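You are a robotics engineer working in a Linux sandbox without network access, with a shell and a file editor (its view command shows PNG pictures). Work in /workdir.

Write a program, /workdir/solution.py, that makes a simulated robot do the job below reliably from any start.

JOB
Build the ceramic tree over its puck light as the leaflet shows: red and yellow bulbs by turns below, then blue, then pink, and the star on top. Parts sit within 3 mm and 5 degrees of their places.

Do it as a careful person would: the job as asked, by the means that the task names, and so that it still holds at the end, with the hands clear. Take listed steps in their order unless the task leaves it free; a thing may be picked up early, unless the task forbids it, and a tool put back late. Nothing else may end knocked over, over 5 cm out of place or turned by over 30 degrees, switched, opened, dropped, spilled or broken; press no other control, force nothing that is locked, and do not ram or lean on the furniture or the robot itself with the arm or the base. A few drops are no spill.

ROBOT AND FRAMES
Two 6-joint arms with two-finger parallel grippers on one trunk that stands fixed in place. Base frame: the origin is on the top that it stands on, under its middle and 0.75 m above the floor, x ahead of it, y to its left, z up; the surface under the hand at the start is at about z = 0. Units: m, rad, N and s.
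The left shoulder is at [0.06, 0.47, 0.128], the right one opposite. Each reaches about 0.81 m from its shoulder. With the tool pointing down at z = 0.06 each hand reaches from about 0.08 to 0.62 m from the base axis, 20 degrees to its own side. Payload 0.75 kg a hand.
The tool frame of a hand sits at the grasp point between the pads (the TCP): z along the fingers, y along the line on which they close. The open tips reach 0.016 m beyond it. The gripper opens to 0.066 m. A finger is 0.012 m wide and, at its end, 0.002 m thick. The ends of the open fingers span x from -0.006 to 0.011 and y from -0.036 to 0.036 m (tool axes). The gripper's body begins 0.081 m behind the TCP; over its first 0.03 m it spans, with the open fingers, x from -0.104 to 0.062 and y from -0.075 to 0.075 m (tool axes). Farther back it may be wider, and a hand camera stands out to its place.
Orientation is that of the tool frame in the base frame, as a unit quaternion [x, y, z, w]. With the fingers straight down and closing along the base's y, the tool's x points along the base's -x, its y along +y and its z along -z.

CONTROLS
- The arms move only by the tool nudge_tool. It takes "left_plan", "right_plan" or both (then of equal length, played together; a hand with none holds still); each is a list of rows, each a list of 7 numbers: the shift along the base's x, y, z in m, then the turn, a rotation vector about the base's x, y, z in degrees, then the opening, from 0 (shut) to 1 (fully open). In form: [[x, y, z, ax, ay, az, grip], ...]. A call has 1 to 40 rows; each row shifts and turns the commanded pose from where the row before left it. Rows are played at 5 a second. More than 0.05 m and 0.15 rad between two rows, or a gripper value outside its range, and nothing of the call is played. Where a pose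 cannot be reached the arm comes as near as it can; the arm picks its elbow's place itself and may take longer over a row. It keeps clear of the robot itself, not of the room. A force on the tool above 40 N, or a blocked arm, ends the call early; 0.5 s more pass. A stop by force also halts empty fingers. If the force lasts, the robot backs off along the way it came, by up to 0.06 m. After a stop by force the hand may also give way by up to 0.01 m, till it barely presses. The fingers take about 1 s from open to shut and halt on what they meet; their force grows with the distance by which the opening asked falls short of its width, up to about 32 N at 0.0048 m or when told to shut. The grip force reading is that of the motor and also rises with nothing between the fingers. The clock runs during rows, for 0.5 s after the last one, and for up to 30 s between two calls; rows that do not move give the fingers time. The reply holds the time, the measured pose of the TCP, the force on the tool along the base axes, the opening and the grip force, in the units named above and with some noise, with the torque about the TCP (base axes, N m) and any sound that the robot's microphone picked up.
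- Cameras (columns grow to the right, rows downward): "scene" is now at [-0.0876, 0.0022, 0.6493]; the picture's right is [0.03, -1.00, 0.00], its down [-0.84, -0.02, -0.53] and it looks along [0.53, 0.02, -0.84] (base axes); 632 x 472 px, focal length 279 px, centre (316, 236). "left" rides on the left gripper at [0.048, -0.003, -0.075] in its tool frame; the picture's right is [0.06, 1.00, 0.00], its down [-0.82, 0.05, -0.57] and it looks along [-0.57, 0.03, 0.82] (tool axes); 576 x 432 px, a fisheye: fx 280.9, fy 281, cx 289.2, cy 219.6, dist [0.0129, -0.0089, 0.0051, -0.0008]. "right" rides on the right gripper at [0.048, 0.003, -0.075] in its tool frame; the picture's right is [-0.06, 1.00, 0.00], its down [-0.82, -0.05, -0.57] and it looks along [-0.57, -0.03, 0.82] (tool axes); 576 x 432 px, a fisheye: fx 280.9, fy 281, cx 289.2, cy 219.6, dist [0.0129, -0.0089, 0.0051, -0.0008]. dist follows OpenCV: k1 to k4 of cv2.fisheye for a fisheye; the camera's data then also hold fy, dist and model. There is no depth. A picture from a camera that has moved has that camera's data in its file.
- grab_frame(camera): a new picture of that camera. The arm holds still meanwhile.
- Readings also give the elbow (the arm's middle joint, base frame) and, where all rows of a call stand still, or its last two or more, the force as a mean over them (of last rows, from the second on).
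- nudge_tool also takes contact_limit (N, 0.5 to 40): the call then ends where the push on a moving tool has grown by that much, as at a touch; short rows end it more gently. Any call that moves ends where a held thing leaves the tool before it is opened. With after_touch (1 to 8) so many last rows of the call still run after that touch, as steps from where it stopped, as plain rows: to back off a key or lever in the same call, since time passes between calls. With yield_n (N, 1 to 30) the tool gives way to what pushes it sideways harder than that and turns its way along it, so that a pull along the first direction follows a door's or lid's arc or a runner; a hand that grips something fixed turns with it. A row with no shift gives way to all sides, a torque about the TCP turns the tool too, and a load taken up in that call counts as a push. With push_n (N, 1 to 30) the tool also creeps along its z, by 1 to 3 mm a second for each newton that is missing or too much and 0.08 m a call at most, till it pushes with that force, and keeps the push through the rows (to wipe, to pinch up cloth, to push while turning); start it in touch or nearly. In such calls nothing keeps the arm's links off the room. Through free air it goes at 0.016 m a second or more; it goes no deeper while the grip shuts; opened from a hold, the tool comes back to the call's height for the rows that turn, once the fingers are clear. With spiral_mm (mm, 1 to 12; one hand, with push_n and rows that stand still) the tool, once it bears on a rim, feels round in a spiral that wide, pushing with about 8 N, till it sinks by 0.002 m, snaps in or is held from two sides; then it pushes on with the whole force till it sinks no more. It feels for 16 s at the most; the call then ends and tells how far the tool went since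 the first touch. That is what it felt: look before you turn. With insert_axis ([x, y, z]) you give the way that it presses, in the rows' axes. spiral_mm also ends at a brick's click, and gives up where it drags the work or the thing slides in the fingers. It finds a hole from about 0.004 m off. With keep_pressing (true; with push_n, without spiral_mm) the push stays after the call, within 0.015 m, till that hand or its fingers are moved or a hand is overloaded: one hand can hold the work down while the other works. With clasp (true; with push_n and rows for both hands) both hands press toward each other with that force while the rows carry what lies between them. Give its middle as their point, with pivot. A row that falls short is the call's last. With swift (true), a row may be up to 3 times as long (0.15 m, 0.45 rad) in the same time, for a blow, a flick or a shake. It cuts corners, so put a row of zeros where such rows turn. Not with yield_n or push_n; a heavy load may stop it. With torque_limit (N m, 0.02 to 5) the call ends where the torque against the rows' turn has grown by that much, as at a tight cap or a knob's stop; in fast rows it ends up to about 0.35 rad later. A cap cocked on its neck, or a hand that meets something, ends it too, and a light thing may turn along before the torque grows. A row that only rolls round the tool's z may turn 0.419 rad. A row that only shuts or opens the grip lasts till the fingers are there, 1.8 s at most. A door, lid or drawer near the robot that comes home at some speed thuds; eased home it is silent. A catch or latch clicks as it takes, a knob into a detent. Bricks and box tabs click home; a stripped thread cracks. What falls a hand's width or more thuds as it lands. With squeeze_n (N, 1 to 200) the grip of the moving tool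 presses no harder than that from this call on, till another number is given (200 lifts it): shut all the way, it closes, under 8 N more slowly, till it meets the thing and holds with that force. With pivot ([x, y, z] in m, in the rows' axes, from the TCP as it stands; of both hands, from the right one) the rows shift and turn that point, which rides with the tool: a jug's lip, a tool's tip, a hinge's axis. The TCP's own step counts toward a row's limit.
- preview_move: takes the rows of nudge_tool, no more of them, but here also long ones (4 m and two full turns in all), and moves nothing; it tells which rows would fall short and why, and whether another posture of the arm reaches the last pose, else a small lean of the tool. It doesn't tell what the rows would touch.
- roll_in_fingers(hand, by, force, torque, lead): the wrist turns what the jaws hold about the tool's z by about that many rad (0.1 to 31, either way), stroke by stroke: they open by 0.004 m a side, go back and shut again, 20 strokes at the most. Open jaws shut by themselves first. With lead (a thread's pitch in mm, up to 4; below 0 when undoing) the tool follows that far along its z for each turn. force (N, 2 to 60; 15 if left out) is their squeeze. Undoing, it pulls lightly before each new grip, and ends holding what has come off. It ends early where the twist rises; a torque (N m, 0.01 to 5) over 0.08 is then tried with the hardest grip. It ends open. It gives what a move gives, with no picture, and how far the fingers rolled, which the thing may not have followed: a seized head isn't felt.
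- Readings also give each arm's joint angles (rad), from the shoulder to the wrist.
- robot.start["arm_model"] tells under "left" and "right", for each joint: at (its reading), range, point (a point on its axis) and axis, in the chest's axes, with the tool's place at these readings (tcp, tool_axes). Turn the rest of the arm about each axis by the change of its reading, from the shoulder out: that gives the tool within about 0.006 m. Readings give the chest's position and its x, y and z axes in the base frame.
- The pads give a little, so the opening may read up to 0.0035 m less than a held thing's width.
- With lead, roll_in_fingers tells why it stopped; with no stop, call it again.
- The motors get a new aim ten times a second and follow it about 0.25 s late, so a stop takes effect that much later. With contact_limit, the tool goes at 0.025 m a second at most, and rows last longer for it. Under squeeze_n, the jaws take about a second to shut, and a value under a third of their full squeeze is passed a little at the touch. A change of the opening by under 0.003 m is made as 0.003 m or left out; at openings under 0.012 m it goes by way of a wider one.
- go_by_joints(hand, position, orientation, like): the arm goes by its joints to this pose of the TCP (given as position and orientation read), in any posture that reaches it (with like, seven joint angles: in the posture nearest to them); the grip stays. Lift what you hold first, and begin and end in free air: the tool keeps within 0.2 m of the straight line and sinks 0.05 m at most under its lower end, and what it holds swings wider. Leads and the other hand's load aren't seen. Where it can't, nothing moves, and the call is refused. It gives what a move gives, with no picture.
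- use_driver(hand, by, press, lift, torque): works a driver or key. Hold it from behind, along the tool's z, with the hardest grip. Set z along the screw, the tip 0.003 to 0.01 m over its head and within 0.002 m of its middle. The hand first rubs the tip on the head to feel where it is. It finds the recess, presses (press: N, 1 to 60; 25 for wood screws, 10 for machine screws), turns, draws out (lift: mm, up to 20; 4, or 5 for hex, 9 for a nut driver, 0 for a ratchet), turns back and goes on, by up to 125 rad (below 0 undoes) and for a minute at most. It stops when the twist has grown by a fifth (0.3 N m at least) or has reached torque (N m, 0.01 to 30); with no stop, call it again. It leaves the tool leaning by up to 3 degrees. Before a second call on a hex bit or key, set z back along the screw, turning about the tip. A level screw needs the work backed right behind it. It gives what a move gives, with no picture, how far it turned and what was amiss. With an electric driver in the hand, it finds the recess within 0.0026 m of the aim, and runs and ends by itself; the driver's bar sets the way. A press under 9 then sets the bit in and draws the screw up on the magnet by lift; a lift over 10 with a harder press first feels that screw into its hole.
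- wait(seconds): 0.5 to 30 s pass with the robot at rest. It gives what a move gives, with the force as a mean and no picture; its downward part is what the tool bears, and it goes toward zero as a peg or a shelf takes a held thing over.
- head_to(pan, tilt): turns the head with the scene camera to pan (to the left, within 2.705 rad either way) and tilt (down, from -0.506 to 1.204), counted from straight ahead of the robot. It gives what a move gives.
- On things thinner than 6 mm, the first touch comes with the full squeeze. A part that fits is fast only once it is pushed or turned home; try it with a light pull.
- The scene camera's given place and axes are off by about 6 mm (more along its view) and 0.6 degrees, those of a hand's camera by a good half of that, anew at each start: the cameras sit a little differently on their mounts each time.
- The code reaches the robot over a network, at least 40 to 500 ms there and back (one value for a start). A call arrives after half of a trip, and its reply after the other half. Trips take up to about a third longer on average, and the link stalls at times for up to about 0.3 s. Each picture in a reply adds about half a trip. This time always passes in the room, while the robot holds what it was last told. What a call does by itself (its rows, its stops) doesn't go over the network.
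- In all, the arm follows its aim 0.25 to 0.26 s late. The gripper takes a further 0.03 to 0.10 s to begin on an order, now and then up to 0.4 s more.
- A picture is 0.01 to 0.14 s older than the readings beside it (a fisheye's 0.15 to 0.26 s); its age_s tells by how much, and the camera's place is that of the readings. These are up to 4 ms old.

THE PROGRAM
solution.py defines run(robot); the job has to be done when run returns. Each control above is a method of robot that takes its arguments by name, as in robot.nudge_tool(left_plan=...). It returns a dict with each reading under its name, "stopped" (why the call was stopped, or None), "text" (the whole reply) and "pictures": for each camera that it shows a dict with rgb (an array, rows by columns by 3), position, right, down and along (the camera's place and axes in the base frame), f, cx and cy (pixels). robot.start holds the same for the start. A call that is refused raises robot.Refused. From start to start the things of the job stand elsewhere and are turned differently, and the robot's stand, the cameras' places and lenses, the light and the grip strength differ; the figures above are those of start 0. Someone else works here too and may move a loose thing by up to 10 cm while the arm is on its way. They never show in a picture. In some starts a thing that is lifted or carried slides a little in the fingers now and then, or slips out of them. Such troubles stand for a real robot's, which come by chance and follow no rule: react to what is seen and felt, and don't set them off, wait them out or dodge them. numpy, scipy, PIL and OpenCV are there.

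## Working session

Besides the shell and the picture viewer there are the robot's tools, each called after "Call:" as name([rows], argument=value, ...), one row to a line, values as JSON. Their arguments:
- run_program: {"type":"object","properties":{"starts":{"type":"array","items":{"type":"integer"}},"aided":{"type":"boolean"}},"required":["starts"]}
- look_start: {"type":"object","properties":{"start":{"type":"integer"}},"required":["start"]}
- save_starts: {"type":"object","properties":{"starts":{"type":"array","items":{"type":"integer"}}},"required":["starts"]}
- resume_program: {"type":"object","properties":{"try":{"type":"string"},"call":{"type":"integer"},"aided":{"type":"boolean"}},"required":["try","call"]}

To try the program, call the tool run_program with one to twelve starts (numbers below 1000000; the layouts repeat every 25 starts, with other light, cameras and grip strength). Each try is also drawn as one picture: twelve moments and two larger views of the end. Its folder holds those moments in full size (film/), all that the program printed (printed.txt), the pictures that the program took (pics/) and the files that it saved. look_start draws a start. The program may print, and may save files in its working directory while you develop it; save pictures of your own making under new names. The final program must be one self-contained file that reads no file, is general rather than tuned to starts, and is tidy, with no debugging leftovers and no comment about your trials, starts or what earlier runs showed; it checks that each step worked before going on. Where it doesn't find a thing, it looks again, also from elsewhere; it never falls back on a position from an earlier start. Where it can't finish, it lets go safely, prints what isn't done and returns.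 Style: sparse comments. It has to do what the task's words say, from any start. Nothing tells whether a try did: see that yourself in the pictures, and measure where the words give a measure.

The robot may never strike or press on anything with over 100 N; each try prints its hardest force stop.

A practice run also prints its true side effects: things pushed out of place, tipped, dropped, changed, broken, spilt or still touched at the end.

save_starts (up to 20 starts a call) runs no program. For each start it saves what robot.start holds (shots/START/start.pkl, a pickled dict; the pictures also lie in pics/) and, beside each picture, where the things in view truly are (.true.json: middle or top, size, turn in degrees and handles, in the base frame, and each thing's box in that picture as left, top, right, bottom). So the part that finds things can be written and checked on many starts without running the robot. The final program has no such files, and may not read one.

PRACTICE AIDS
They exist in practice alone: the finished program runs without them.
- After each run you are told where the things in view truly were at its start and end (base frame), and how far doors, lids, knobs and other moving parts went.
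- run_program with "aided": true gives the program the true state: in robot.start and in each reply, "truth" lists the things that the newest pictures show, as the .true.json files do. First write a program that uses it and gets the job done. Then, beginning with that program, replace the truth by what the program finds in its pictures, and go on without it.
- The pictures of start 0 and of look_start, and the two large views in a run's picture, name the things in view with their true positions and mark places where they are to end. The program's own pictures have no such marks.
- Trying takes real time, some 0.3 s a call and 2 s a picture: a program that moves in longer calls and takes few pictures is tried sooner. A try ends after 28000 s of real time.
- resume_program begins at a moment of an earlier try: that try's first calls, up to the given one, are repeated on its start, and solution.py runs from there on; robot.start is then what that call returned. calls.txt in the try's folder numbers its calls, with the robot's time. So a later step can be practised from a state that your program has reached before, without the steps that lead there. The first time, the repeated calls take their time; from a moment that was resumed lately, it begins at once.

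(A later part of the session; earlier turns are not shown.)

Call:
run_program(starts=[119,122,125,128,132,134,137,139,145,146,148,149])

```text
start 119: the program ran to its end; ended at 840 s after 604 calls; force stops 0; side effects: none; picture: runs/038_start119/film.png
truly, at the start (base frame, m): puck light middle [0.112, 0.024, 0.018], turned -38.0 degrees; large tree tier middle [0.188, 0.279, 0.038], turned 87.0 degrees; red peg bulb middle [0.146, -0.307, 0.019], turned 27.0 degrees; yellow peg bulb middle [0.265, -0.369, 0.026], turned -90.0 degrees; red peg bulb middle [0.339, -0.145, 0.019], turned 16.0 degrees; yellow peg bulb middle [0.307, -0.285, 0.026], turned -90.0 degrees; red peg bulb middle [0.265, -0.243, 0.026], turned -90.0 degrees; yellow peg bulb middle [0.307, -0.201, 0.026], turned -90.0 degrees; medium tree tier middle [0.405, 0.142, 0.034], turned -121.0 degrees; blue peg bulb middle [0.168, -0.111, 0.019], turned 132.0 degrees; blue peg bulb middle [0.265, -0.327, 0.026], turned -90.0 degrees; blue peg bulb middle [0.364, -0.311, 0.019], turned 54.0 degrees; blue peg bulb middle [0.265, -0.201, 0.026], turned -90.0 degrees; blue peg bulb middle [0.142, -0.376, 0.019], turned -14.0 degrees; small tree tier middle [0.432, -0.191, 0.034], turned -118.0 degrees; pink peg bulb middle [0.348, -0.222, 0.019], turned -155.0 degrees
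truly, at the end (base frame, m): large tree tier middle [0.31, -0.049, 0.074], turned 90.0 degrees; red peg bulb middle [0.27, -0.118, 0.059], turned 22.0 degrees; yellow peg bulb middle [0.231, -0.05, 0.059], turned -89.0 degrees; red peg bulb middle [0.389, -0.049, 0.059], turned -56.0 degrees; yellow peg bulb middle [0.349, -0.119, 0.059], turned -1.0 degrees; red peg bulb middle [0.27, 0.019, 0.059], turned 163.0 degrees; yellow peg bulb middle [0.35, 0.019, 0.059], turned -76.0 degrees; medium tree tier middle [0.312, -0.054, 0.126], turned -164.0 degrees; blue peg bulb middle [0.329, 0.004, 0.115], turned 114.0 degrees; blue peg bulb middle [0.263, -0.081, 0.115], turned -108.0 degrees; blue peg bulb middle [0.326, -0.103, 0.115], turned 145.0 degrees; blue peg bulb middle [0.367, -0.051, 0.115], turned -144.0 degrees; blue peg bulb middle [0.266, -0.015, 0.115], turned 73.0 degrees; small tree tier middle [0.318, -0.049, 0.174], turned -92.0 degrees; pink peg bulb middle [0.347, -0.049, 0.163], turned 23.0 degrees; pink peg bulb middle [0.292, -0.079, 0.163], turned -91.0 degrees
The tree is built.

start 122: the program ran to its end; ended at 1116 s after 657 calls; force stops 0; side effects: none; picture: runs/038_start122/film.png
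truly, at the start (base frame, m): puck light middle [0.169, 0.089, 0.018], turned 126.0 degrees; large tree tier middle [0.221, 0.244, 0.038], turned 79.0 degrees; red peg bulb middle [0.069, -0.276, 0.019], turned 5.0 degrees; yellow peg bulb middle [0.265, -0.369, 0.026], turned -90.0 degrees; red peg bulb middle [0.133, -0.065, 0.019], turned -10.0 degrees; yellow peg bulb middle [0.412, -0.179, 0.019], turned 50.0 degrees; red peg bulb middle [0.265, -0.243, 0.026], turned -90.0 degrees; yellow peg bulb middle [0.375, -0.145, 0.019], turned 4.0 degrees; medium tree tier middle [0.427, 0.142, 0.034], turned -84.0 degrees; blue peg bulb middle [0.105, -0.172, 0.019], turned -93.0 degrees; blue peg bulb middle [0.265, -0.327, 0.026], turned -90.0 degrees; blue peg bulb middle [0.442, -0.311, 0.019], turned 112.0 degrees; blue peg bulb middle [0.199, -0.064, 0.019], turned 149.0 degrees; blue peg bulb middle [0.112, -0.365, 0.019], turned -71.0 degrees; small tree tier middle [0.457, -0.064, 0.034], turned 162.0 degrees; pink peg bulb middle [0.36, -0.285, 0.019], turned 139.0 degrees
truly, at the end (base frame, m): puck light middle [0.309, -0.049, 0.054], turned 87.0 degrees; large tree tier middle [0.31, -0.049, 0.074], turned 91.0 degrees; red peg bulb middle [0.272, -0.118, 0.059], turned -28.0 degrees; yellow peg bulb middle [0.231, -0.051, 0.059], turned -88.0 degrees; red peg bulb middle [0.39, -0.047, 0.059], turned 81.0 degrees; yellow peg bulb middle [0.351, -0.117, 0.059], turned 124.0 degrees; red peg bulb middle [0.269, 0.019, 0.059], turned -15.0 degrees; yellow peg bulb middle [0.348, 0.02, 0.059], turned -49.0 degrees; medium tree tier middle [0.316, -0.048, 0.126], turned -90.0 degrees; blue peg bulb middle [0.265, -0.015, 0.115], turned -38.0 degrees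; blue peg bulb middle [0.328, -0.102, 0.115], turned -30.0 degrees; blue peg bulb middle [0.265, -0.081, 0.115], turned 132.0 degrees; blue peg bulb middle [0.328, 0.006, 0.115], turned -27.0 degrees; blue peg bulb middle [0.367, -0.048, 0.115], turned 144.0 degrees; small tree tier middle [0.307, -0.054, 0.174], turned 150.0 degrees; pink peg bulb middle [0.293, -0.016, 0.163], turned 48.0 degrees
fit_puck 140.2 Trouble: the puck light cannot be put in place as it is held.
redo fit_bulb 630.1
turned medium tier -7.2 642.0
turned medium tier -2.8 810.8
turned medium tier 9.6 870.3
redo fit_bulbs 874.1
The tree is built.

start 125: the program ran to its end; ended at 874 s after 488 calls; force stops 0; side effects: none; picture: runs/038_start125/film.png
truly, at the start (base frame, m): puck light middle [0.191, -0.08, 0.018], turned 66.0 degrees; large tree tier middle [0.265, 0.294, 0.038], turned -111.0 degrees; red peg bulb middle [0.155, -0.265, 0.019], turned -27.0 degrees; yellow peg bulb middle [0.265, -0.369, 0.026], turned -90.0 degrees; red peg bulb middle [0.223, -0.201, 0.026], turned -90.0 degrees; yellow peg bulb middle [0.425, -0.279, 0.019], turned 86.0 degrees; red peg bulb middle [0.265, -0.243, 0.026], turned -90.0 degrees; yellow peg bulb middle [0.267, -0.148, 0.019], turned 176.0 degrees; medium tree tier middle [0.42, 0.092, 0.034], turned -82.0 degrees; blue peg bulb middle [0.223, -0.243, 0.026], turned -90.0 degrees; blue peg bulb middle [0.265, -0.327, 0.026], turned -90.0 degrees; blue peg bulb middle [0.487, -0.291, 0.019], turned -43.0 degrees; blue peg bulb middle [0.265, -0.201, 0.026], turned -90.0 degrees; blue peg bulb middle [0.313, -0.458, 0.019], turned 1.0 degrees; small tree tier middle [0.457, -0.14, 0.034], turned 8.0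 degrees; pink peg bulb middle [0.402, -0.234, 0.019], turned 164.0 degrees
truly, at the end (base frame, m): large tree tier middle [0.311, -0.05, 0.074], turned -148.0 degrees; red peg bulb middle [0.273, -0.12, 0.059], turned -49.0 degrees; yellow peg bulb middle [0.231, -0.052, 0.059], turned -90.0 degrees; red peg bulb middle [0.39, -0.048, 0.059], turned -129.0 degrees; yellow peg bulb middle [0.352, -0.118, 0.059], turned 173.0 degrees; red peg bulb middle [0.269, 0.017, 0.059], turned 165.0 degrees; yellow peg bulb middle [0.349, 0.019, 0.059], turned 159.0 degrees; medium tree tier middle [0.315, -0.05, 0.126], turned -89.0 degrees; blue peg bulb middle [0.366, -0.049, 0.115], turned 39.0 degrees; blue peg bulb middle [0.264, -0.018, 0.115], turned -176.0 degrees; blue peg bulb middle [0.328, -0.103, 0.115], turned 33.0 degrees; blue peg bulb middle [0.326, 0.004, 0.115], turned -68.0 degrees; blue peg bulb middle [0.265, -0.085, 0.115], turned 38.0 degrees; small tree tier middle [0.306, -0.043, 0.174], turned 32.0 degrees; pink peg bulb middle [0.346, -0.048, 0.163], turned -49.0 degrees; pink peg bulb middle [0.292, -0.082, 0.163], turned -88.0 degrees
The tree is built.

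start 128: the program ran to its end; ended at 902 s after 594 calls; force stops 0; side effects: none; picture: runs/038_start128/film.png
truly, at the start (base frame, m): puck light middle [0.099, -0.125, 0.018], turned -13.0 degrees; large tree tier middle [0.211, 0.165, 0.038], turned -90.0 degrees; red peg bulb middle [0.17, -0.324, 0.006], turned -82.0 degrees; yellow peg bulb middle [0.316, -0.443, 0.019], turned 88.0 degrees; red peg bulb middle [0.223, -0.149, 0.019], turned -161.0 degrees; yellow peg bulb middle [0.423, -0.229, 0.019], turned -26.0 degrees; red peg bulb middle [0.265, -0.243, 0.026], turned -90.0 degrees; yellow peg bulb middle [0.421, -0.05, 0.019], turned 180.0 degrees; medium tree tier middle [0.41, 0.152, 0.034], turned -130.0 degrees; blue peg bulb middle [0.129, -0.216, 0.019], turned 13.0 degrees; blue peg bulb middle [0.265, -0.327, 0.026], turned -90.0 degrees; blue peg bulb middle [0.439, -0.306, 0.019], turned 161.0 degrees; blue peg bulb middle [0.265, -0.201, 0.026], turned -90.0 degrees; blue peg bulb middle [0.142, -0.329, 0.019], turned 52.0 degrees; small tree tier middle [0.463, -0.141, 0.034], turned 72.0 degrees; pink peg bulb middle [0.374, -0.143, 0.019], turned 164.0 degrees
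truly, at the end (base frame, m): large tree tier middle [0.31, -0.049, 0.074], turned -88.0 degrees; red peg bulb middle [0.273, -0.119, 0.059], turned -176.0 degrees; yellow peg bulb middle [0.231, -0.052, 0.059], turned 87.0 degrees; red peg bulb middle [0.389, -0.046, 0.059], turned -49.0 degrees; yellow peg bulb middle [0.352, -0.116, 0.059], turned 64.0 degrees; red peg bulb middle [0.268, 0.019, 0.059], turned -15.0 degrees; yellow peg bulb middle [0.347, 0.021, 0.059], turned -125.0 degrees; medium tree tier middle [0.311, -0.055, 0.126], turned -160.0 degrees; blue peg bulb middle [0.366, -0.048, 0.115], turned -58.0 degrees; blue peg bulb middle [0.328, -0.103, 0.115], turned -110.0 degrees; blue peg bulb middle [0.325, 0.004, 0.115], turned -68.0 degrees; blue peg bulb middle [0.265, -0.084, 0.115], turned 20.0 degrees; small tree tier middle [0.306, -0.043, 0.174], turned 31.0 degrees; pink peg bulb middle [0.292, -0.081, 0.163], turned 130.0 degrees; pink peg bulb middle [0.291, -0.018, 0.163], turned 164.0 degrees; pink peg bulb middle [0.346, -0.048, 0.163], turned 40.0 degrees
redo fit_bulb 208.7
turned small tier -3.1 782.9
turned small tier 3.1 844.7
redo fit_bulbs 848.0
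The tree is built.

start 132: the program ran to its end; ended at 1103 s after 630 calls; force stops 0; side effects: none; picture: runs/038_start132/film.png
truly, at the start (base frame, m): puck light middle [0.164, -0.099, 0.018], turned 7.0 degrees; large tree tier middle [0.181, 0.17, 0.038], turned -125.0 degrees; red peg bulb middle [0.155, -0.317, 0.019], turned 174.0 degrees; yellow peg bulb middle [0.265, -0.369, 0.026], turned -90.0 degrees; yellow peg bulb middle [0.426, -0.272, 0.019], turned 77.0 degrees; red peg bulb middle [0.265, -0.243, 0.026], turned -90.0 degrees; yellow peg bulb middle [0.336, -0.175, 0.006], turned 89.0 degrees; medium tree tier middle [0.405, 0.202, 0.034], turned 74.0 degrees; blue peg bulb middle [0.139, -0.209, 0.019], turned -94.0 degrees; blue peg bulb middle [0.265, -0.327, 0.026], turned -90.0 degrees; blue peg bulb middle [0.419, -0.334, 0.019], turned 137.0 degrees; blue peg bulb middle [0.265, -0.201, 0.026], turned -90.0 degrees; blue peg bulb middle [0.123, -0.362, 0.006], turned -4.0 degrees; small tree tier middle [0.455, -0.075, 0.034], turned -78.0 degrees; pink peg bulb middle [0.307, -0.243, 0.026], turned -90.0 degrees; pink peg bulb middle [0.085, -0.246, 0.019], turned -110.0 degrees
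truly, at the end (base frame, m): large tree tier middle [0.31, -0.05, 0.074], turned -148.0 degrees; red peg bulb middle [0.39, -0.048, 0.059], turned 121.0 degrees; yellow peg bulb middle [0.352, -0.118, 0.059], turned 20.0 degrees; red peg bulb middle [0.273, -0.12, 0.059], turned 107.0 degrees; yellow peg bulb middle [0.347, 0.02, 0.059], turned 100.0 degrees; red peg bulb middle [0.268, 0.017, 0.059], turned 177.0 degrees; yellow peg bulb middle [0.231, -0.053, 0.059], turned 131.0 degrees; medium tree tier middle [0.306, -0.047, 0.126], turned 54.0 degrees; blue peg bulb middle [0.367, -0.05, 0.115], turned -165.0 degrees; blue peg bulb middle [0.328, -0.104, 0.115], turned -35.0 degrees; blue peg bulb middle [0.266, -0.083, 0.115], turned 155.0 degrees; blue peg bulb middle [0.328, 0.004, 0.115], turned -71.0 degrees; blue peg bulb middle [0.265, -0.017, 0.115], turned -52.0 degrees; small tree tier middle [0.317, -0.051, 0.174], turned -91.0 degrees; pink peg bulb middle [0.292, -0.019, 0.163], turned 178.0 degrees; pink peg bulb middle [0.291, -0.082, 0.163], turned -144.0 degrees
redo fit_bulb 588.1
miss blue bulb 791.1
redo fit_tier 880.0
The tree is built.

start 134: the program ran to its end; ended at 865 s after 554 calls; force stops 0; side effects: none; picture: runs/038_start134/film.png
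truly, at the start (base frame, m): puck light middle [0.186, -0.008, 0.018], turned 96.0 degrees; large tree tier middle [0.248, 0.252, 0.038], turned 82.0 degrees; red peg bulb middle [0.223, -0.327, 0.026], turned -90.0 degrees; yellow peg bulb middle [0.289, -0.438, 0.019], turned 73.0 degrees; red peg bulb middle [0.139, -0.134, 0.019], turned -75.0 degrees; yellow peg bulb middle [0.379, -0.211, 0.019], turned 136.0 degrees; red peg bulb middle [0.265, -0.243, 0.026], turned -90.0 degrees; yellow peg bulb middle [0.344, -0.166, 0.019], turned 24.0 degrees; medium tree tier middle [0.44, 0.086, 0.034], turned -75.0 degrees; blue peg bulb middle [0.223, -0.243, 0.026], turned -90.0 degrees; blue peg bulb middle [0.265, -0.327, 0.026], turned -90.0 degrees; blue peg bulb middle [0.394, -0.392, 0.019], turned 137.0 degrees; blue peg bulb middle [0.265, -0.201, 0.026], turned -90.0 degrees; blue peg bulb middle [0.12, -0.347, 0.006], turned 163.0 degrees; small tree tier middle [-0.003, -0.293, 0.034], turned 138.0 degrees; pink peg bulb middle [0.422, -0.237, 0.019], turned -54.0 degrees
truly, at the end (base frame, m): large tree tier middle [0.31, -0.051, 0.074], turned 90.0 degrees; red peg bulb middle [0.27, -0.12, 0.059], turned -74.0 degrees; yellow peg bulb middle [0.231, -0.051, 0.059], turned 73.0 degrees; red peg bulb middle [0.389, -0.051, 0.059], turned 34.0 degrees; yellow peg bulb middle [0.349, -0.12, 0.059], turned -150.0 degrees; red peg bulb middle [0.27, 0.018, 0.059], turned 162.0 degrees; yellow peg bulb middle [0.35, 0.018, 0.059], turned 23.0 degrees; medium tree tier middle [0.315, -0.05, 0.126], turned -90.0 degrees; blue peg bulb middle [0.366, -0.05, 0.115], turned 37.0 degrees; blue peg bulb middle [0.327, -0.104, 0.115], turned -35.0 degrees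; blue peg bulb middle [0.264, -0.083, 0.115], turned 155.0 degrees; blue peg bulb middle [0.328, 0.003, 0.115], turned -72.0 degrees; blue peg bulb middle [0.264, -0.017, 0.115], turned 70.0 degrees; small tree tier middle [0.306, -0.057, 0.174], turned 150.0 degrees; pink peg bulb middle [0.347, -0.05, 0.163], turned 73.0 degrees; pink peg bulb middle [0.292, -0.082, 0.163], turned -81.0 degrees
redo fit_bulb 465.4
The tree is built.

start 137: the program ran to its end; ended at 970 s after 583 calls; force stops 0; side effects: none; picture: runs/038_start137/film.png
truly, at the start (base frame, m): puck light middle [0.219, 0.108, 0.018], turned -25.0 degrees; large tree tier middle [0.188, 0.29, 0.038], turned -80.0 degrees; red peg bulb middle [0.061, -0.189, 0.019], turned -97.0 degrees; yellow peg bulb middle [0.344, -0.45, 0.019], turned -46.0 degrees; red peg bulb middle [0.164, -0.105, 0.019], turned -150.0 degrees; yellow peg bulb middle [0.307, -0.285, 0.026], turned -90.0 degrees; red peg bulb middle [0.265, -0.243, 0.026], turned -90.0 degrees; yellow peg bulb middle [0.214, -0.081, 0.019], turned -88.0 degrees; medium tree tier middle [0.423, 0.11, 0.034], turned -75.0 degrees; blue peg bulb middle [0.16, -0.272, 0.019], turned -136.0 degrees; blue peg bulb middle [0.265, -0.327, 0.026], turned -90.0 degrees; blue peg bulb middle [0.387, -0.256, 0.019], turned 100.0 degrees; blue peg bulb middle [0.265, -0.201, 0.026], turned -90.0 degrees; blue peg bulb middle [0.223, -0.414, 0.019], turned -107.0 degrees; small tree tier middle [0.17, -0.007, 0.034], turned 75.0 degrees; pink peg bulb middle [0.307, -0.243, 0.026], turned -90.0 degrees
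truly, at the end (base frame, m): large tree tier middle [0.311, -0.049, 0.074], turned -90.0 degrees; red peg bulb middle [0.272, -0.118, 0.059], turned -134.0 degrees; yellow peg bulb middle [0.231, -0.05, 0.059], turned -45.0 degrees; red peg bulb middle [0.39, -0.049, 0.059], turned 135.0 degrees; yellow peg bulb middle [0.351, -0.118, 0.059], turned -1.0 degrees; red peg bulb middle [0.271, 0.019, 0.059], turned -8.0 degrees; yellow peg bulb middle [0.35, 0.02, 0.059], turned -72.0 degrees; medium tree tier middle [0.316, -0.05, 0.126], turned -90.0 degrees; blue peg bulb middle [0.265, -0.017, 0.115], turned 99.0 degrees; blue peg bulb middle [0.329, -0.104, 0.115], turned -34.0 degrees; blue peg bulb middle [0.368, -0.05, 0.115], turned 66.0 degrees; blue peg bulb middle [0.328, 0.004, 0.115], turned -71.0 degrees; blue peg bulb middle [0.266, -0.084, 0.115], turned -124.0 degrees; small tree tier middle [0.308, -0.043, 0.174], turned 30.0 degrees; pink peg bulb middle [0.348, -0.049, 0.163], turned 36.0 degrees; pink peg bulb middle [0.294, -0.081, 0.163], turned 86.0 degrees
miss blue bulb 501.6
redo fit_bulb 758.0
turned small tier 2.8 897.2
turned small tier -2.9 913.2
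redo fit_bulbs 916.8
The tree is built.

start 139: the program ran to its end; ended at 905 s after 608 calls; force stops 0; side effects: none; picture: runs/038_start139/film.png
truly, at the start (base frame, m): puck light middle [0.126, 0.015, 0.018], turned 157.0 degrees; large tree tier middle [0.235, 0.26, 0.038], turned 103.0 degrees; red peg bulb middle [0.14, -0.296, 0.019], turned -3.0 degrees; yellow peg bulb middle [0.313, -0.447, 0.019], turned -68.0 degrees; red peg bulb middle [0.222, -0.14, 0.019], turned -157.0 degrees; yellow peg bulb middle [0.312, -0.298, 0.026], turned -90.0 degrees; red peg bulb middle [0.27, -0.256, 0.026], turned -90.0 degrees; yellow peg bulb middle [0.351, -0.209, 0.006], turned -103.0 degrees; medium tree tier middle [0.44, 0.086, 0.034], turned -75.0 degrees; blue peg bulb middle [0.137, -0.257, 0.019], turned -41.0 degrees; blue peg bulb middle [0.271, -0.34, 0.026], turned -90.0 degrees; blue peg bulb middle [0.313, -0.34, 0.026], turned -90.0 degrees; blue peg bulb middle [0.27, -0.214, 0.026], turned -90.0 degrees; blue peg bulb middle [0.186, -0.4, 0.019], turned -115.0 degrees; small tree tier middle [0.44, -0.204, 0.034], turned -75.0 degrees; pink peg bulb middle [0.351, -0.158, 0.019], turned -137.0 degrees
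truly, at the end (base frame, m): large tree tier middle [0.31, -0.05, 0.074], turned 92.0 degrees; red peg bulb middle [0.273, -0.12, 0.059], turned -20.0 degrees; yellow peg bulb middle [0.352, -0.118, 0.059], turned 54.0 degrees; red peg bulb middle [0.39, -0.048, 0.059], turned 149.0 degrees; yellow peg bulb middle [0.348, 0.02, 0.059], turned -35.0 degrees; red peg bulb middle [0.268, 0.017, 0.059], turned -15.0 degrees; yellow peg bulb middle [0.231, -0.053, 0.059], turned -61.0 degrees; medium tree tier middle [0.315, -0.051, 0.126], turned -89.0 degrees; blue peg bulb middle [0.366, -0.05, 0.115], turned -111.0 degrees; blue peg bulb middle [0.328, -0.105, 0.115], turned -34.0 degrees; blue peg bulb middle [0.264, -0.018, 0.115], turned 144.0 degrees; blue peg bulb middle [0.326, 0.003, 0.115], turned -71.0 degrees; blue peg bulb middle [0.265, -0.085, 0.115], turned -116.0 degrees; small tree tier middle [0.317, -0.05, 0.174], turned -89.0 degrees; pink peg bulb middle [0.346, -0.05, 0.163], turned 148.0 degrees; pink peg bulb middle [0.292, -0.083, 0.163], turned -92.0 degrees
redo fit_bulb 239.9
fit_bulb 352.6 Trouble: the medium tier has been moved.
turned small tier 2.9 834.2
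turned small tier -3.1 853.5
redo fit_bulbs 857.4
The tree is built.

start 145: the program ran to its end; ended at 827 s after 529 calls; force stops 0; side effects: none; picture: runs/038_start145/film.png
truly, at the start (base frame, m): puck light middle [0.137, -0.123, 0.018], turned -121.0 degrees; large tree tier middle [0.099, 0.171, 0.038], turned -19.0 degrees; red peg bulb middle [0.168, -0.335, 0.019], turned -28.0 degrees; yellow peg bulb middle [0.265, -0.369, 0.026], turned -90.0 degrees; red peg bulb middle [0.145, -0.049, 0.019], turned -174.0 degrees; yellow peg bulb middle [0.48, -0.296, 0.019], turned -5.0 degrees; red peg bulb middle [0.265, -0.243, 0.026], turned -90.0 degrees; yellow peg bulb middle [0.294, -0.158, 0.019], turned 123.0 degrees; medium tree tier middle [0.413, 0.227, 0.034], turned 18.0 degrees; blue peg bulb middle [0.141, -0.174, 0.019], turned -68.0 degrees; blue peg bulb middle [0.265, -0.327, 0.026], turned -90.0 degrees; blue peg bulb middle [0.4, -0.263, 0.019], turned -127.0 degrees; blue peg bulb middle [0.265, -0.201, 0.026], turned -90.0 degrees; blue peg bulb middle [0.122, -0.3, 0.019], turned -110.0 degrees; small tree tier middle [0.456, -0.158, 0.034], turned 9.0 degrees; pink peg bulb middle [0.347, -0.221, 0.006], turned -103.0 degrees
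truly, at the end (base frame, m): large tree tier middle [0.31, -0.051, 0.074], turned -29.0 degrees; red peg bulb middle [0.272, -0.121, 0.059], turned -25.0 degrees; yellow peg bulb middle [0.231, -0.053, 0.059], turned -89.0 degrees; red peg bulb middle [0.39, -0.049, 0.059], turned 112.0 degrees; yellow peg bulb middle [0.351, -0.118, 0.059], turned 69.0 degrees; red peg bulb middle [0.269, 0.018, 0.059], turned -16.0 degrees; yellow peg bulb middle [0.348, 0.019, 0.059], turned 90.0 degrees; medium tree tier middle [0.313, -0.045, 0.126], turned -17.0 degrees; blue peg bulb middle [0.368, -0.049, 0.115], turned 43.0 degrees; blue peg bulb middle [0.33, -0.104, 0.115], turned -34.0 degrees; blue peg bulb middle [0.265, -0.018, 0.115], turned 156.0 degrees; blue peg bulb middle [0.328, 0.003, 0.115], turned -69.0 degrees; blue peg bulb middle [0.267, -0.084, 0.115], turned -147.0 degrees; small tree tier middle [0.307, -0.044, 0.174], turned 30.0 degrees; pink peg bulb middle [0.292, -0.081, 0.163], turned -62.0 degrees; pink peg bulb middle [0.347, -0.05, 0.163], turned 57.0 degrees
The tree is built.

start 146: the program ran to its end; ended at 995 s after 652 calls; force stops 0; side effects: none; picture: runs/038_start146/film.png
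truly, at the start (base frame, m): puck light middle [0.124, -0.014, 0.018], turned 13.0 degrees; large tree tier middle [0.403, 0.295, 0.038], turned 163.0 degrees; red peg bulb middle [0.223, -0.327, 0.026], turned -90.0 degrees; yellow peg bulb middle [0.333, -0.419, 0.019], turned 46.0 degrees; red peg bulb middle [0.223, -0.201, 0.026], turned -90.0 degrees; yellow peg bulb middle [0.343, -0.281, 0.006], turned -89.0 degrees; red peg bulb middle [0.265, -0.243, 0.026], turned -90.0 degrees; yellow peg bulb middle [0.295, -0.15, 0.006], turned -179.0 degrees; medium tree tier middle [0.401, 0.103, 0.034], turned -88.0 degrees; blue peg bulb middle [0.103, -0.162, 0.019], turned 153.0 degrees; blue peg bulb middle [0.265, -0.327, 0.026], turned -90.0 degrees; blue peg bulb middle [0.394, -0.263, 0.019], turned 132.0 degrees; blue peg bulb middle [0.264, -0.148, 0.006], turned -178.0 degrees; blue peg bulb middle [0.101, -0.35, 0.019], turned -31.0 degrees; small tree tier middle [0.455, -0.149, 0.034], turned -109.0 degrees; pink peg bulb middle [0.361, -0.184, 0.019], turned -15.0 degrees
truly, at the end (base frame, m): large tree tier middle [0.31, -0.05, 0.074], turned 150.0 degrees; red peg bulb middle [0.271, -0.119, 0.059], turned -75.0 degrees; yellow peg bulb middle [0.35, 0.019, 0.059], turned 155.0 degrees; red peg bulb middle [0.39, -0.05, 0.059], turned -143.0 degrees; yellow peg bulb middle [0.35, -0.119, 0.059], turned 105.0 degrees; red peg bulb middle [0.27, 0.018, 0.059], turned 164.0 degrees; yellow peg bulb middle [0.231, -0.051, 0.059], turned 83.0 degrees; medium tree tier middle [0.317, -0.05, 0.126], turned -90.0 degrees; blue peg bulb middle [0.368, -0.05, 0.115], turned 77.0 degrees; blue peg bulb middle [0.329, -0.105, 0.115], turned -33.0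 degrees; blue peg bulb middle [0.328, 0.003, 0.115], turned 170.0 degrees; blue peg bulb middle [0.266, -0.018, 0.115], turned 101.0 degrees; blue peg bulb middle [0.266, -0.084, 0.115], turned -67.0 degrees; small tree tier middle [0.319, -0.05, 0.174], turned -90.0 degrees; pink peg bulb middle [0.349, -0.049, 0.163], turned 92.0 degrees; pink peg bulb middle [0.294, -0.019, 0.163], turned -70.0 degrees
clear_site 86.3 Trouble: the puck light has been moved.
redo fit_bulb 317.1
miss red bulb 472.6
turned medium tier 3.1 776.6
redo fit_bulbs 780.1
The tree is built.

start 148: the program ran to its end; ended at 1190 s after 779 calls; force stops 0; side effects: none; picture: runs/038_start148/film.png
truly, at the start (base frame, m): puck light middle [0.115, 0.077, 0.018], turned 46.0 degrees; large tree tier middle [0.315, 0.297, 0.038], turned -3.0 degrees; red peg bulb middle [0.173, -0.288, 0.019], turned -2.0 degrees; yellow peg bulb middle [0.265, -0.369, 0.026], turned -90.0 degrees; red peg bulb middle [0.213, -0.067, 0.019], turned 113.0 degrees; yellow peg bulb middle [0.353, -0.252, 0.006], turned 88.0 degrees; red peg bulb middle [0.265, -0.243, 0.026], turned -90.0 degrees; yellow peg bulb middle [0.376, -0.255, 0.019], turned -140.0 degrees; medium tree tier middle [0.425, 0.11, 0.034], turned -73.0 degrees; blue peg bulb middle [0.223, -0.243, 0.026], turned -90.0 degrees; blue peg bulb middle [0.265, -0.327, 0.026], turned -90.0 degrees; blue peg bulb middle [0.374, -0.307, 0.019], turned -166.0 degrees; blue peg bulb middle [0.265, -0.201, 0.026], turned -90.0 degrees; blue peg bulb middle [0.2, -0.422, 0.006], turned 4.0 degrees; small tree tier middle [0.448, -0.171, 0.034], turned 110.0 degrees; pink peg bulb middle [0.307, -0.243, 0.026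], turned -90.0 degrees
truly, at the end (base frame, m): large tree tier middle [0.311, -0.05, 0.074], turned -28.0 degrees; red peg bulb middle [0.274, -0.121, 0.059], turned 12.0 degrees; yellow peg bulb middle [0.353, -0.118, 0.059], turned 37.0 degrees; red peg bulb middle [0.39, -0.048, 0.059], turned 78.0 degrees; yellow peg bulb middle [0.232, -0.053, 0.059], turned -9.0 degrees; red peg bulb middle [0.269, 0.017, 0.059], turned -179.0 degrees; yellow peg bulb middle [0.349, 0.019, 0.059], turned -120.0 degrees; medium tree tier middle [0.316, -0.051, 0.126], turned -88.0 degrees; blue peg bulb middle [0.367, -0.049, 0.115], turned -142.0 degrees; blue peg bulb middle [0.266, -0.085, 0.115], turned -105.0 degrees; blue peg bulb middle [0.33, -0.104, 0.115], turned -89.0 degrees; blue peg bulb middle [0.326, 0.003, 0.115], turned -69.0 degrees; blue peg bulb middle [0.264, -0.02, 0.115], turned 71.0 degrees; small tree tier middle [0.306, -0.058, 0.174], turned 151.0 degrees; pink peg bulb middle [0.346, -0.051, 0.163], turned 54.0 degrees; pink peg bulb middle [0.292, -0.084, 0.163], turned -78.0 degrees
miss yellow bulb 523.4
redo fit_bulb 731.8
The tree is built.

start 149: the program ran to its end; ended at 914 s after 618 calls; force stops 0; side effects: none; picture: runs/038_start149/film.png
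truly, at the start (base frame, m): puck light middle [0.133, 0.068, 0.018], turned -19.0 degrees; large tree tier middle [0.346, 0.302, 0.038], turned -104.0 degrees; red peg bulb middle [0.057, -0.265, 0.019], turned 176.0 degrees; yellow peg bulb middle [0.342, -0.387, 0.026], turned -62.0 degrees; red peg bulb middle [0.3, -0.149, 0.019], turned -67.0 degrees; yellow peg bulb middle [0.34, -0.293, 0.026], turned -62.0 degrees; red peg bulb middle [0.283, -0.275, 0.026], turned -62.0 degrees; yellow peg bulb middle [0.3, -0.219, 0.026], turned -62.0 degrees; medium tree tier middle [0.429, 0.094, 0.034], turned -65.0 degrees; blue peg bulb middle [0.322, -0.35, 0.026], turned -62.0 degrees; blue peg bulb middle [0.359, -0.33, 0.026], turned -62.0 degrees; blue peg bulb middle [0.263, -0.238, 0.026], turned -62.0 degrees; blue peg bulb middle [0.112, -0.312, 0.019], turned -26.0 degrees; small tree tier middle [0.448, -0.121, 0.034], turned 108.0 degrees; pink peg bulb middle [0.32, -0.256, 0.026], turned -62.0 degrees; pink peg bulb middle [0.265, -0.332, 0.026], turned -62.0 degrees
truly, at the end (base frame, m): large tree tier middle [0.31, -0.05, 0.074], turned -150.0 degrees; red peg bulb middle [0.271, -0.119, 0.059], turned 138.0 degrees; yellow peg bulb middle [0.231, -0.051, 0.059], turned -77.0 degrees; red peg bulb middle [0.389, -0.05, 0.059], turned -160.0 degrees; yellow peg bulb middle [0.351, -0.119, 0.059], turned -1.0 degrees; red peg bulb middle [0.27, 0.018, 0.059], turned -154.0 degrees; yellow peg bulb middle [0.35, 0.019, 0.059], turned -52.0 degrees; medium tree tier middle [0.316, -0.05, 0.126], turned -92.0 degrees; blue peg bulb middle [0.264, -0.081, 0.115], turned 29.0 degrees; blue peg bulb middle [0.266, -0.015, 0.115], turned -114.0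 degrees; blue peg bulb middle [0.366, -0.051, 0.115], turned 168.0 degrees; blue peg bulb middle [0.33, 0.004, 0.115], turned -46.0 degrees; blue peg bulb middle [0.326, -0.104, 0.115], turned 5.0 degrees; small tree tier middle [0.307, -0.055, 0.174], turned 148.0 degrees; pink peg bulb middle [0.347, -0.05, 0.163], turned 80.0 degrees; pink peg bulb middle [0.292, -0.08, 0.163], turned -45.0 degrees
fit_puck 96.8 Trouble: the puck light is not where it was.
miss blue bulb 522.0
fit_tier 707.6 Trouble: the right arm was stopped: stopped in row 5 (right hand): the held thing left the tool; the commanded pose is now the measured one.
The tree is built.
```

```bash
cd /workdir; ls; ls runs | tail -30; wc -l src/*.py
```

```text
build.sh
dev
mk.sh
mont.py
pics
runs
shots
solution.py
src
src_016
src_020
src_026
src_036
start0
truth.py
v
zoom.py
036_start111
036_start114
036_start115
036_start116
036_start120
036_start124
037_start102
037_start104
037_start105
037_start106
037_start107
037_start109
037_start112
037_start113
037_start117
037_start118
037_start121
037_start123
038_start119
038_start122
038_start125
038_start128
038_start132
038_start134
038_start137
038_start139
038_start145
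038_start146
038_start148
038_start149
   294 src/a_core.py
   138 src/b_calib.py
   244 src/c_arm.py
   170 src/d_holes.py
   218 src/d_parts.py
   267 src/e_scene.py
    78 src/f_room.py
   374 src/g_bench.py
   307 src/h_job.py
   308 src/i_tree.py
  2398 total
```

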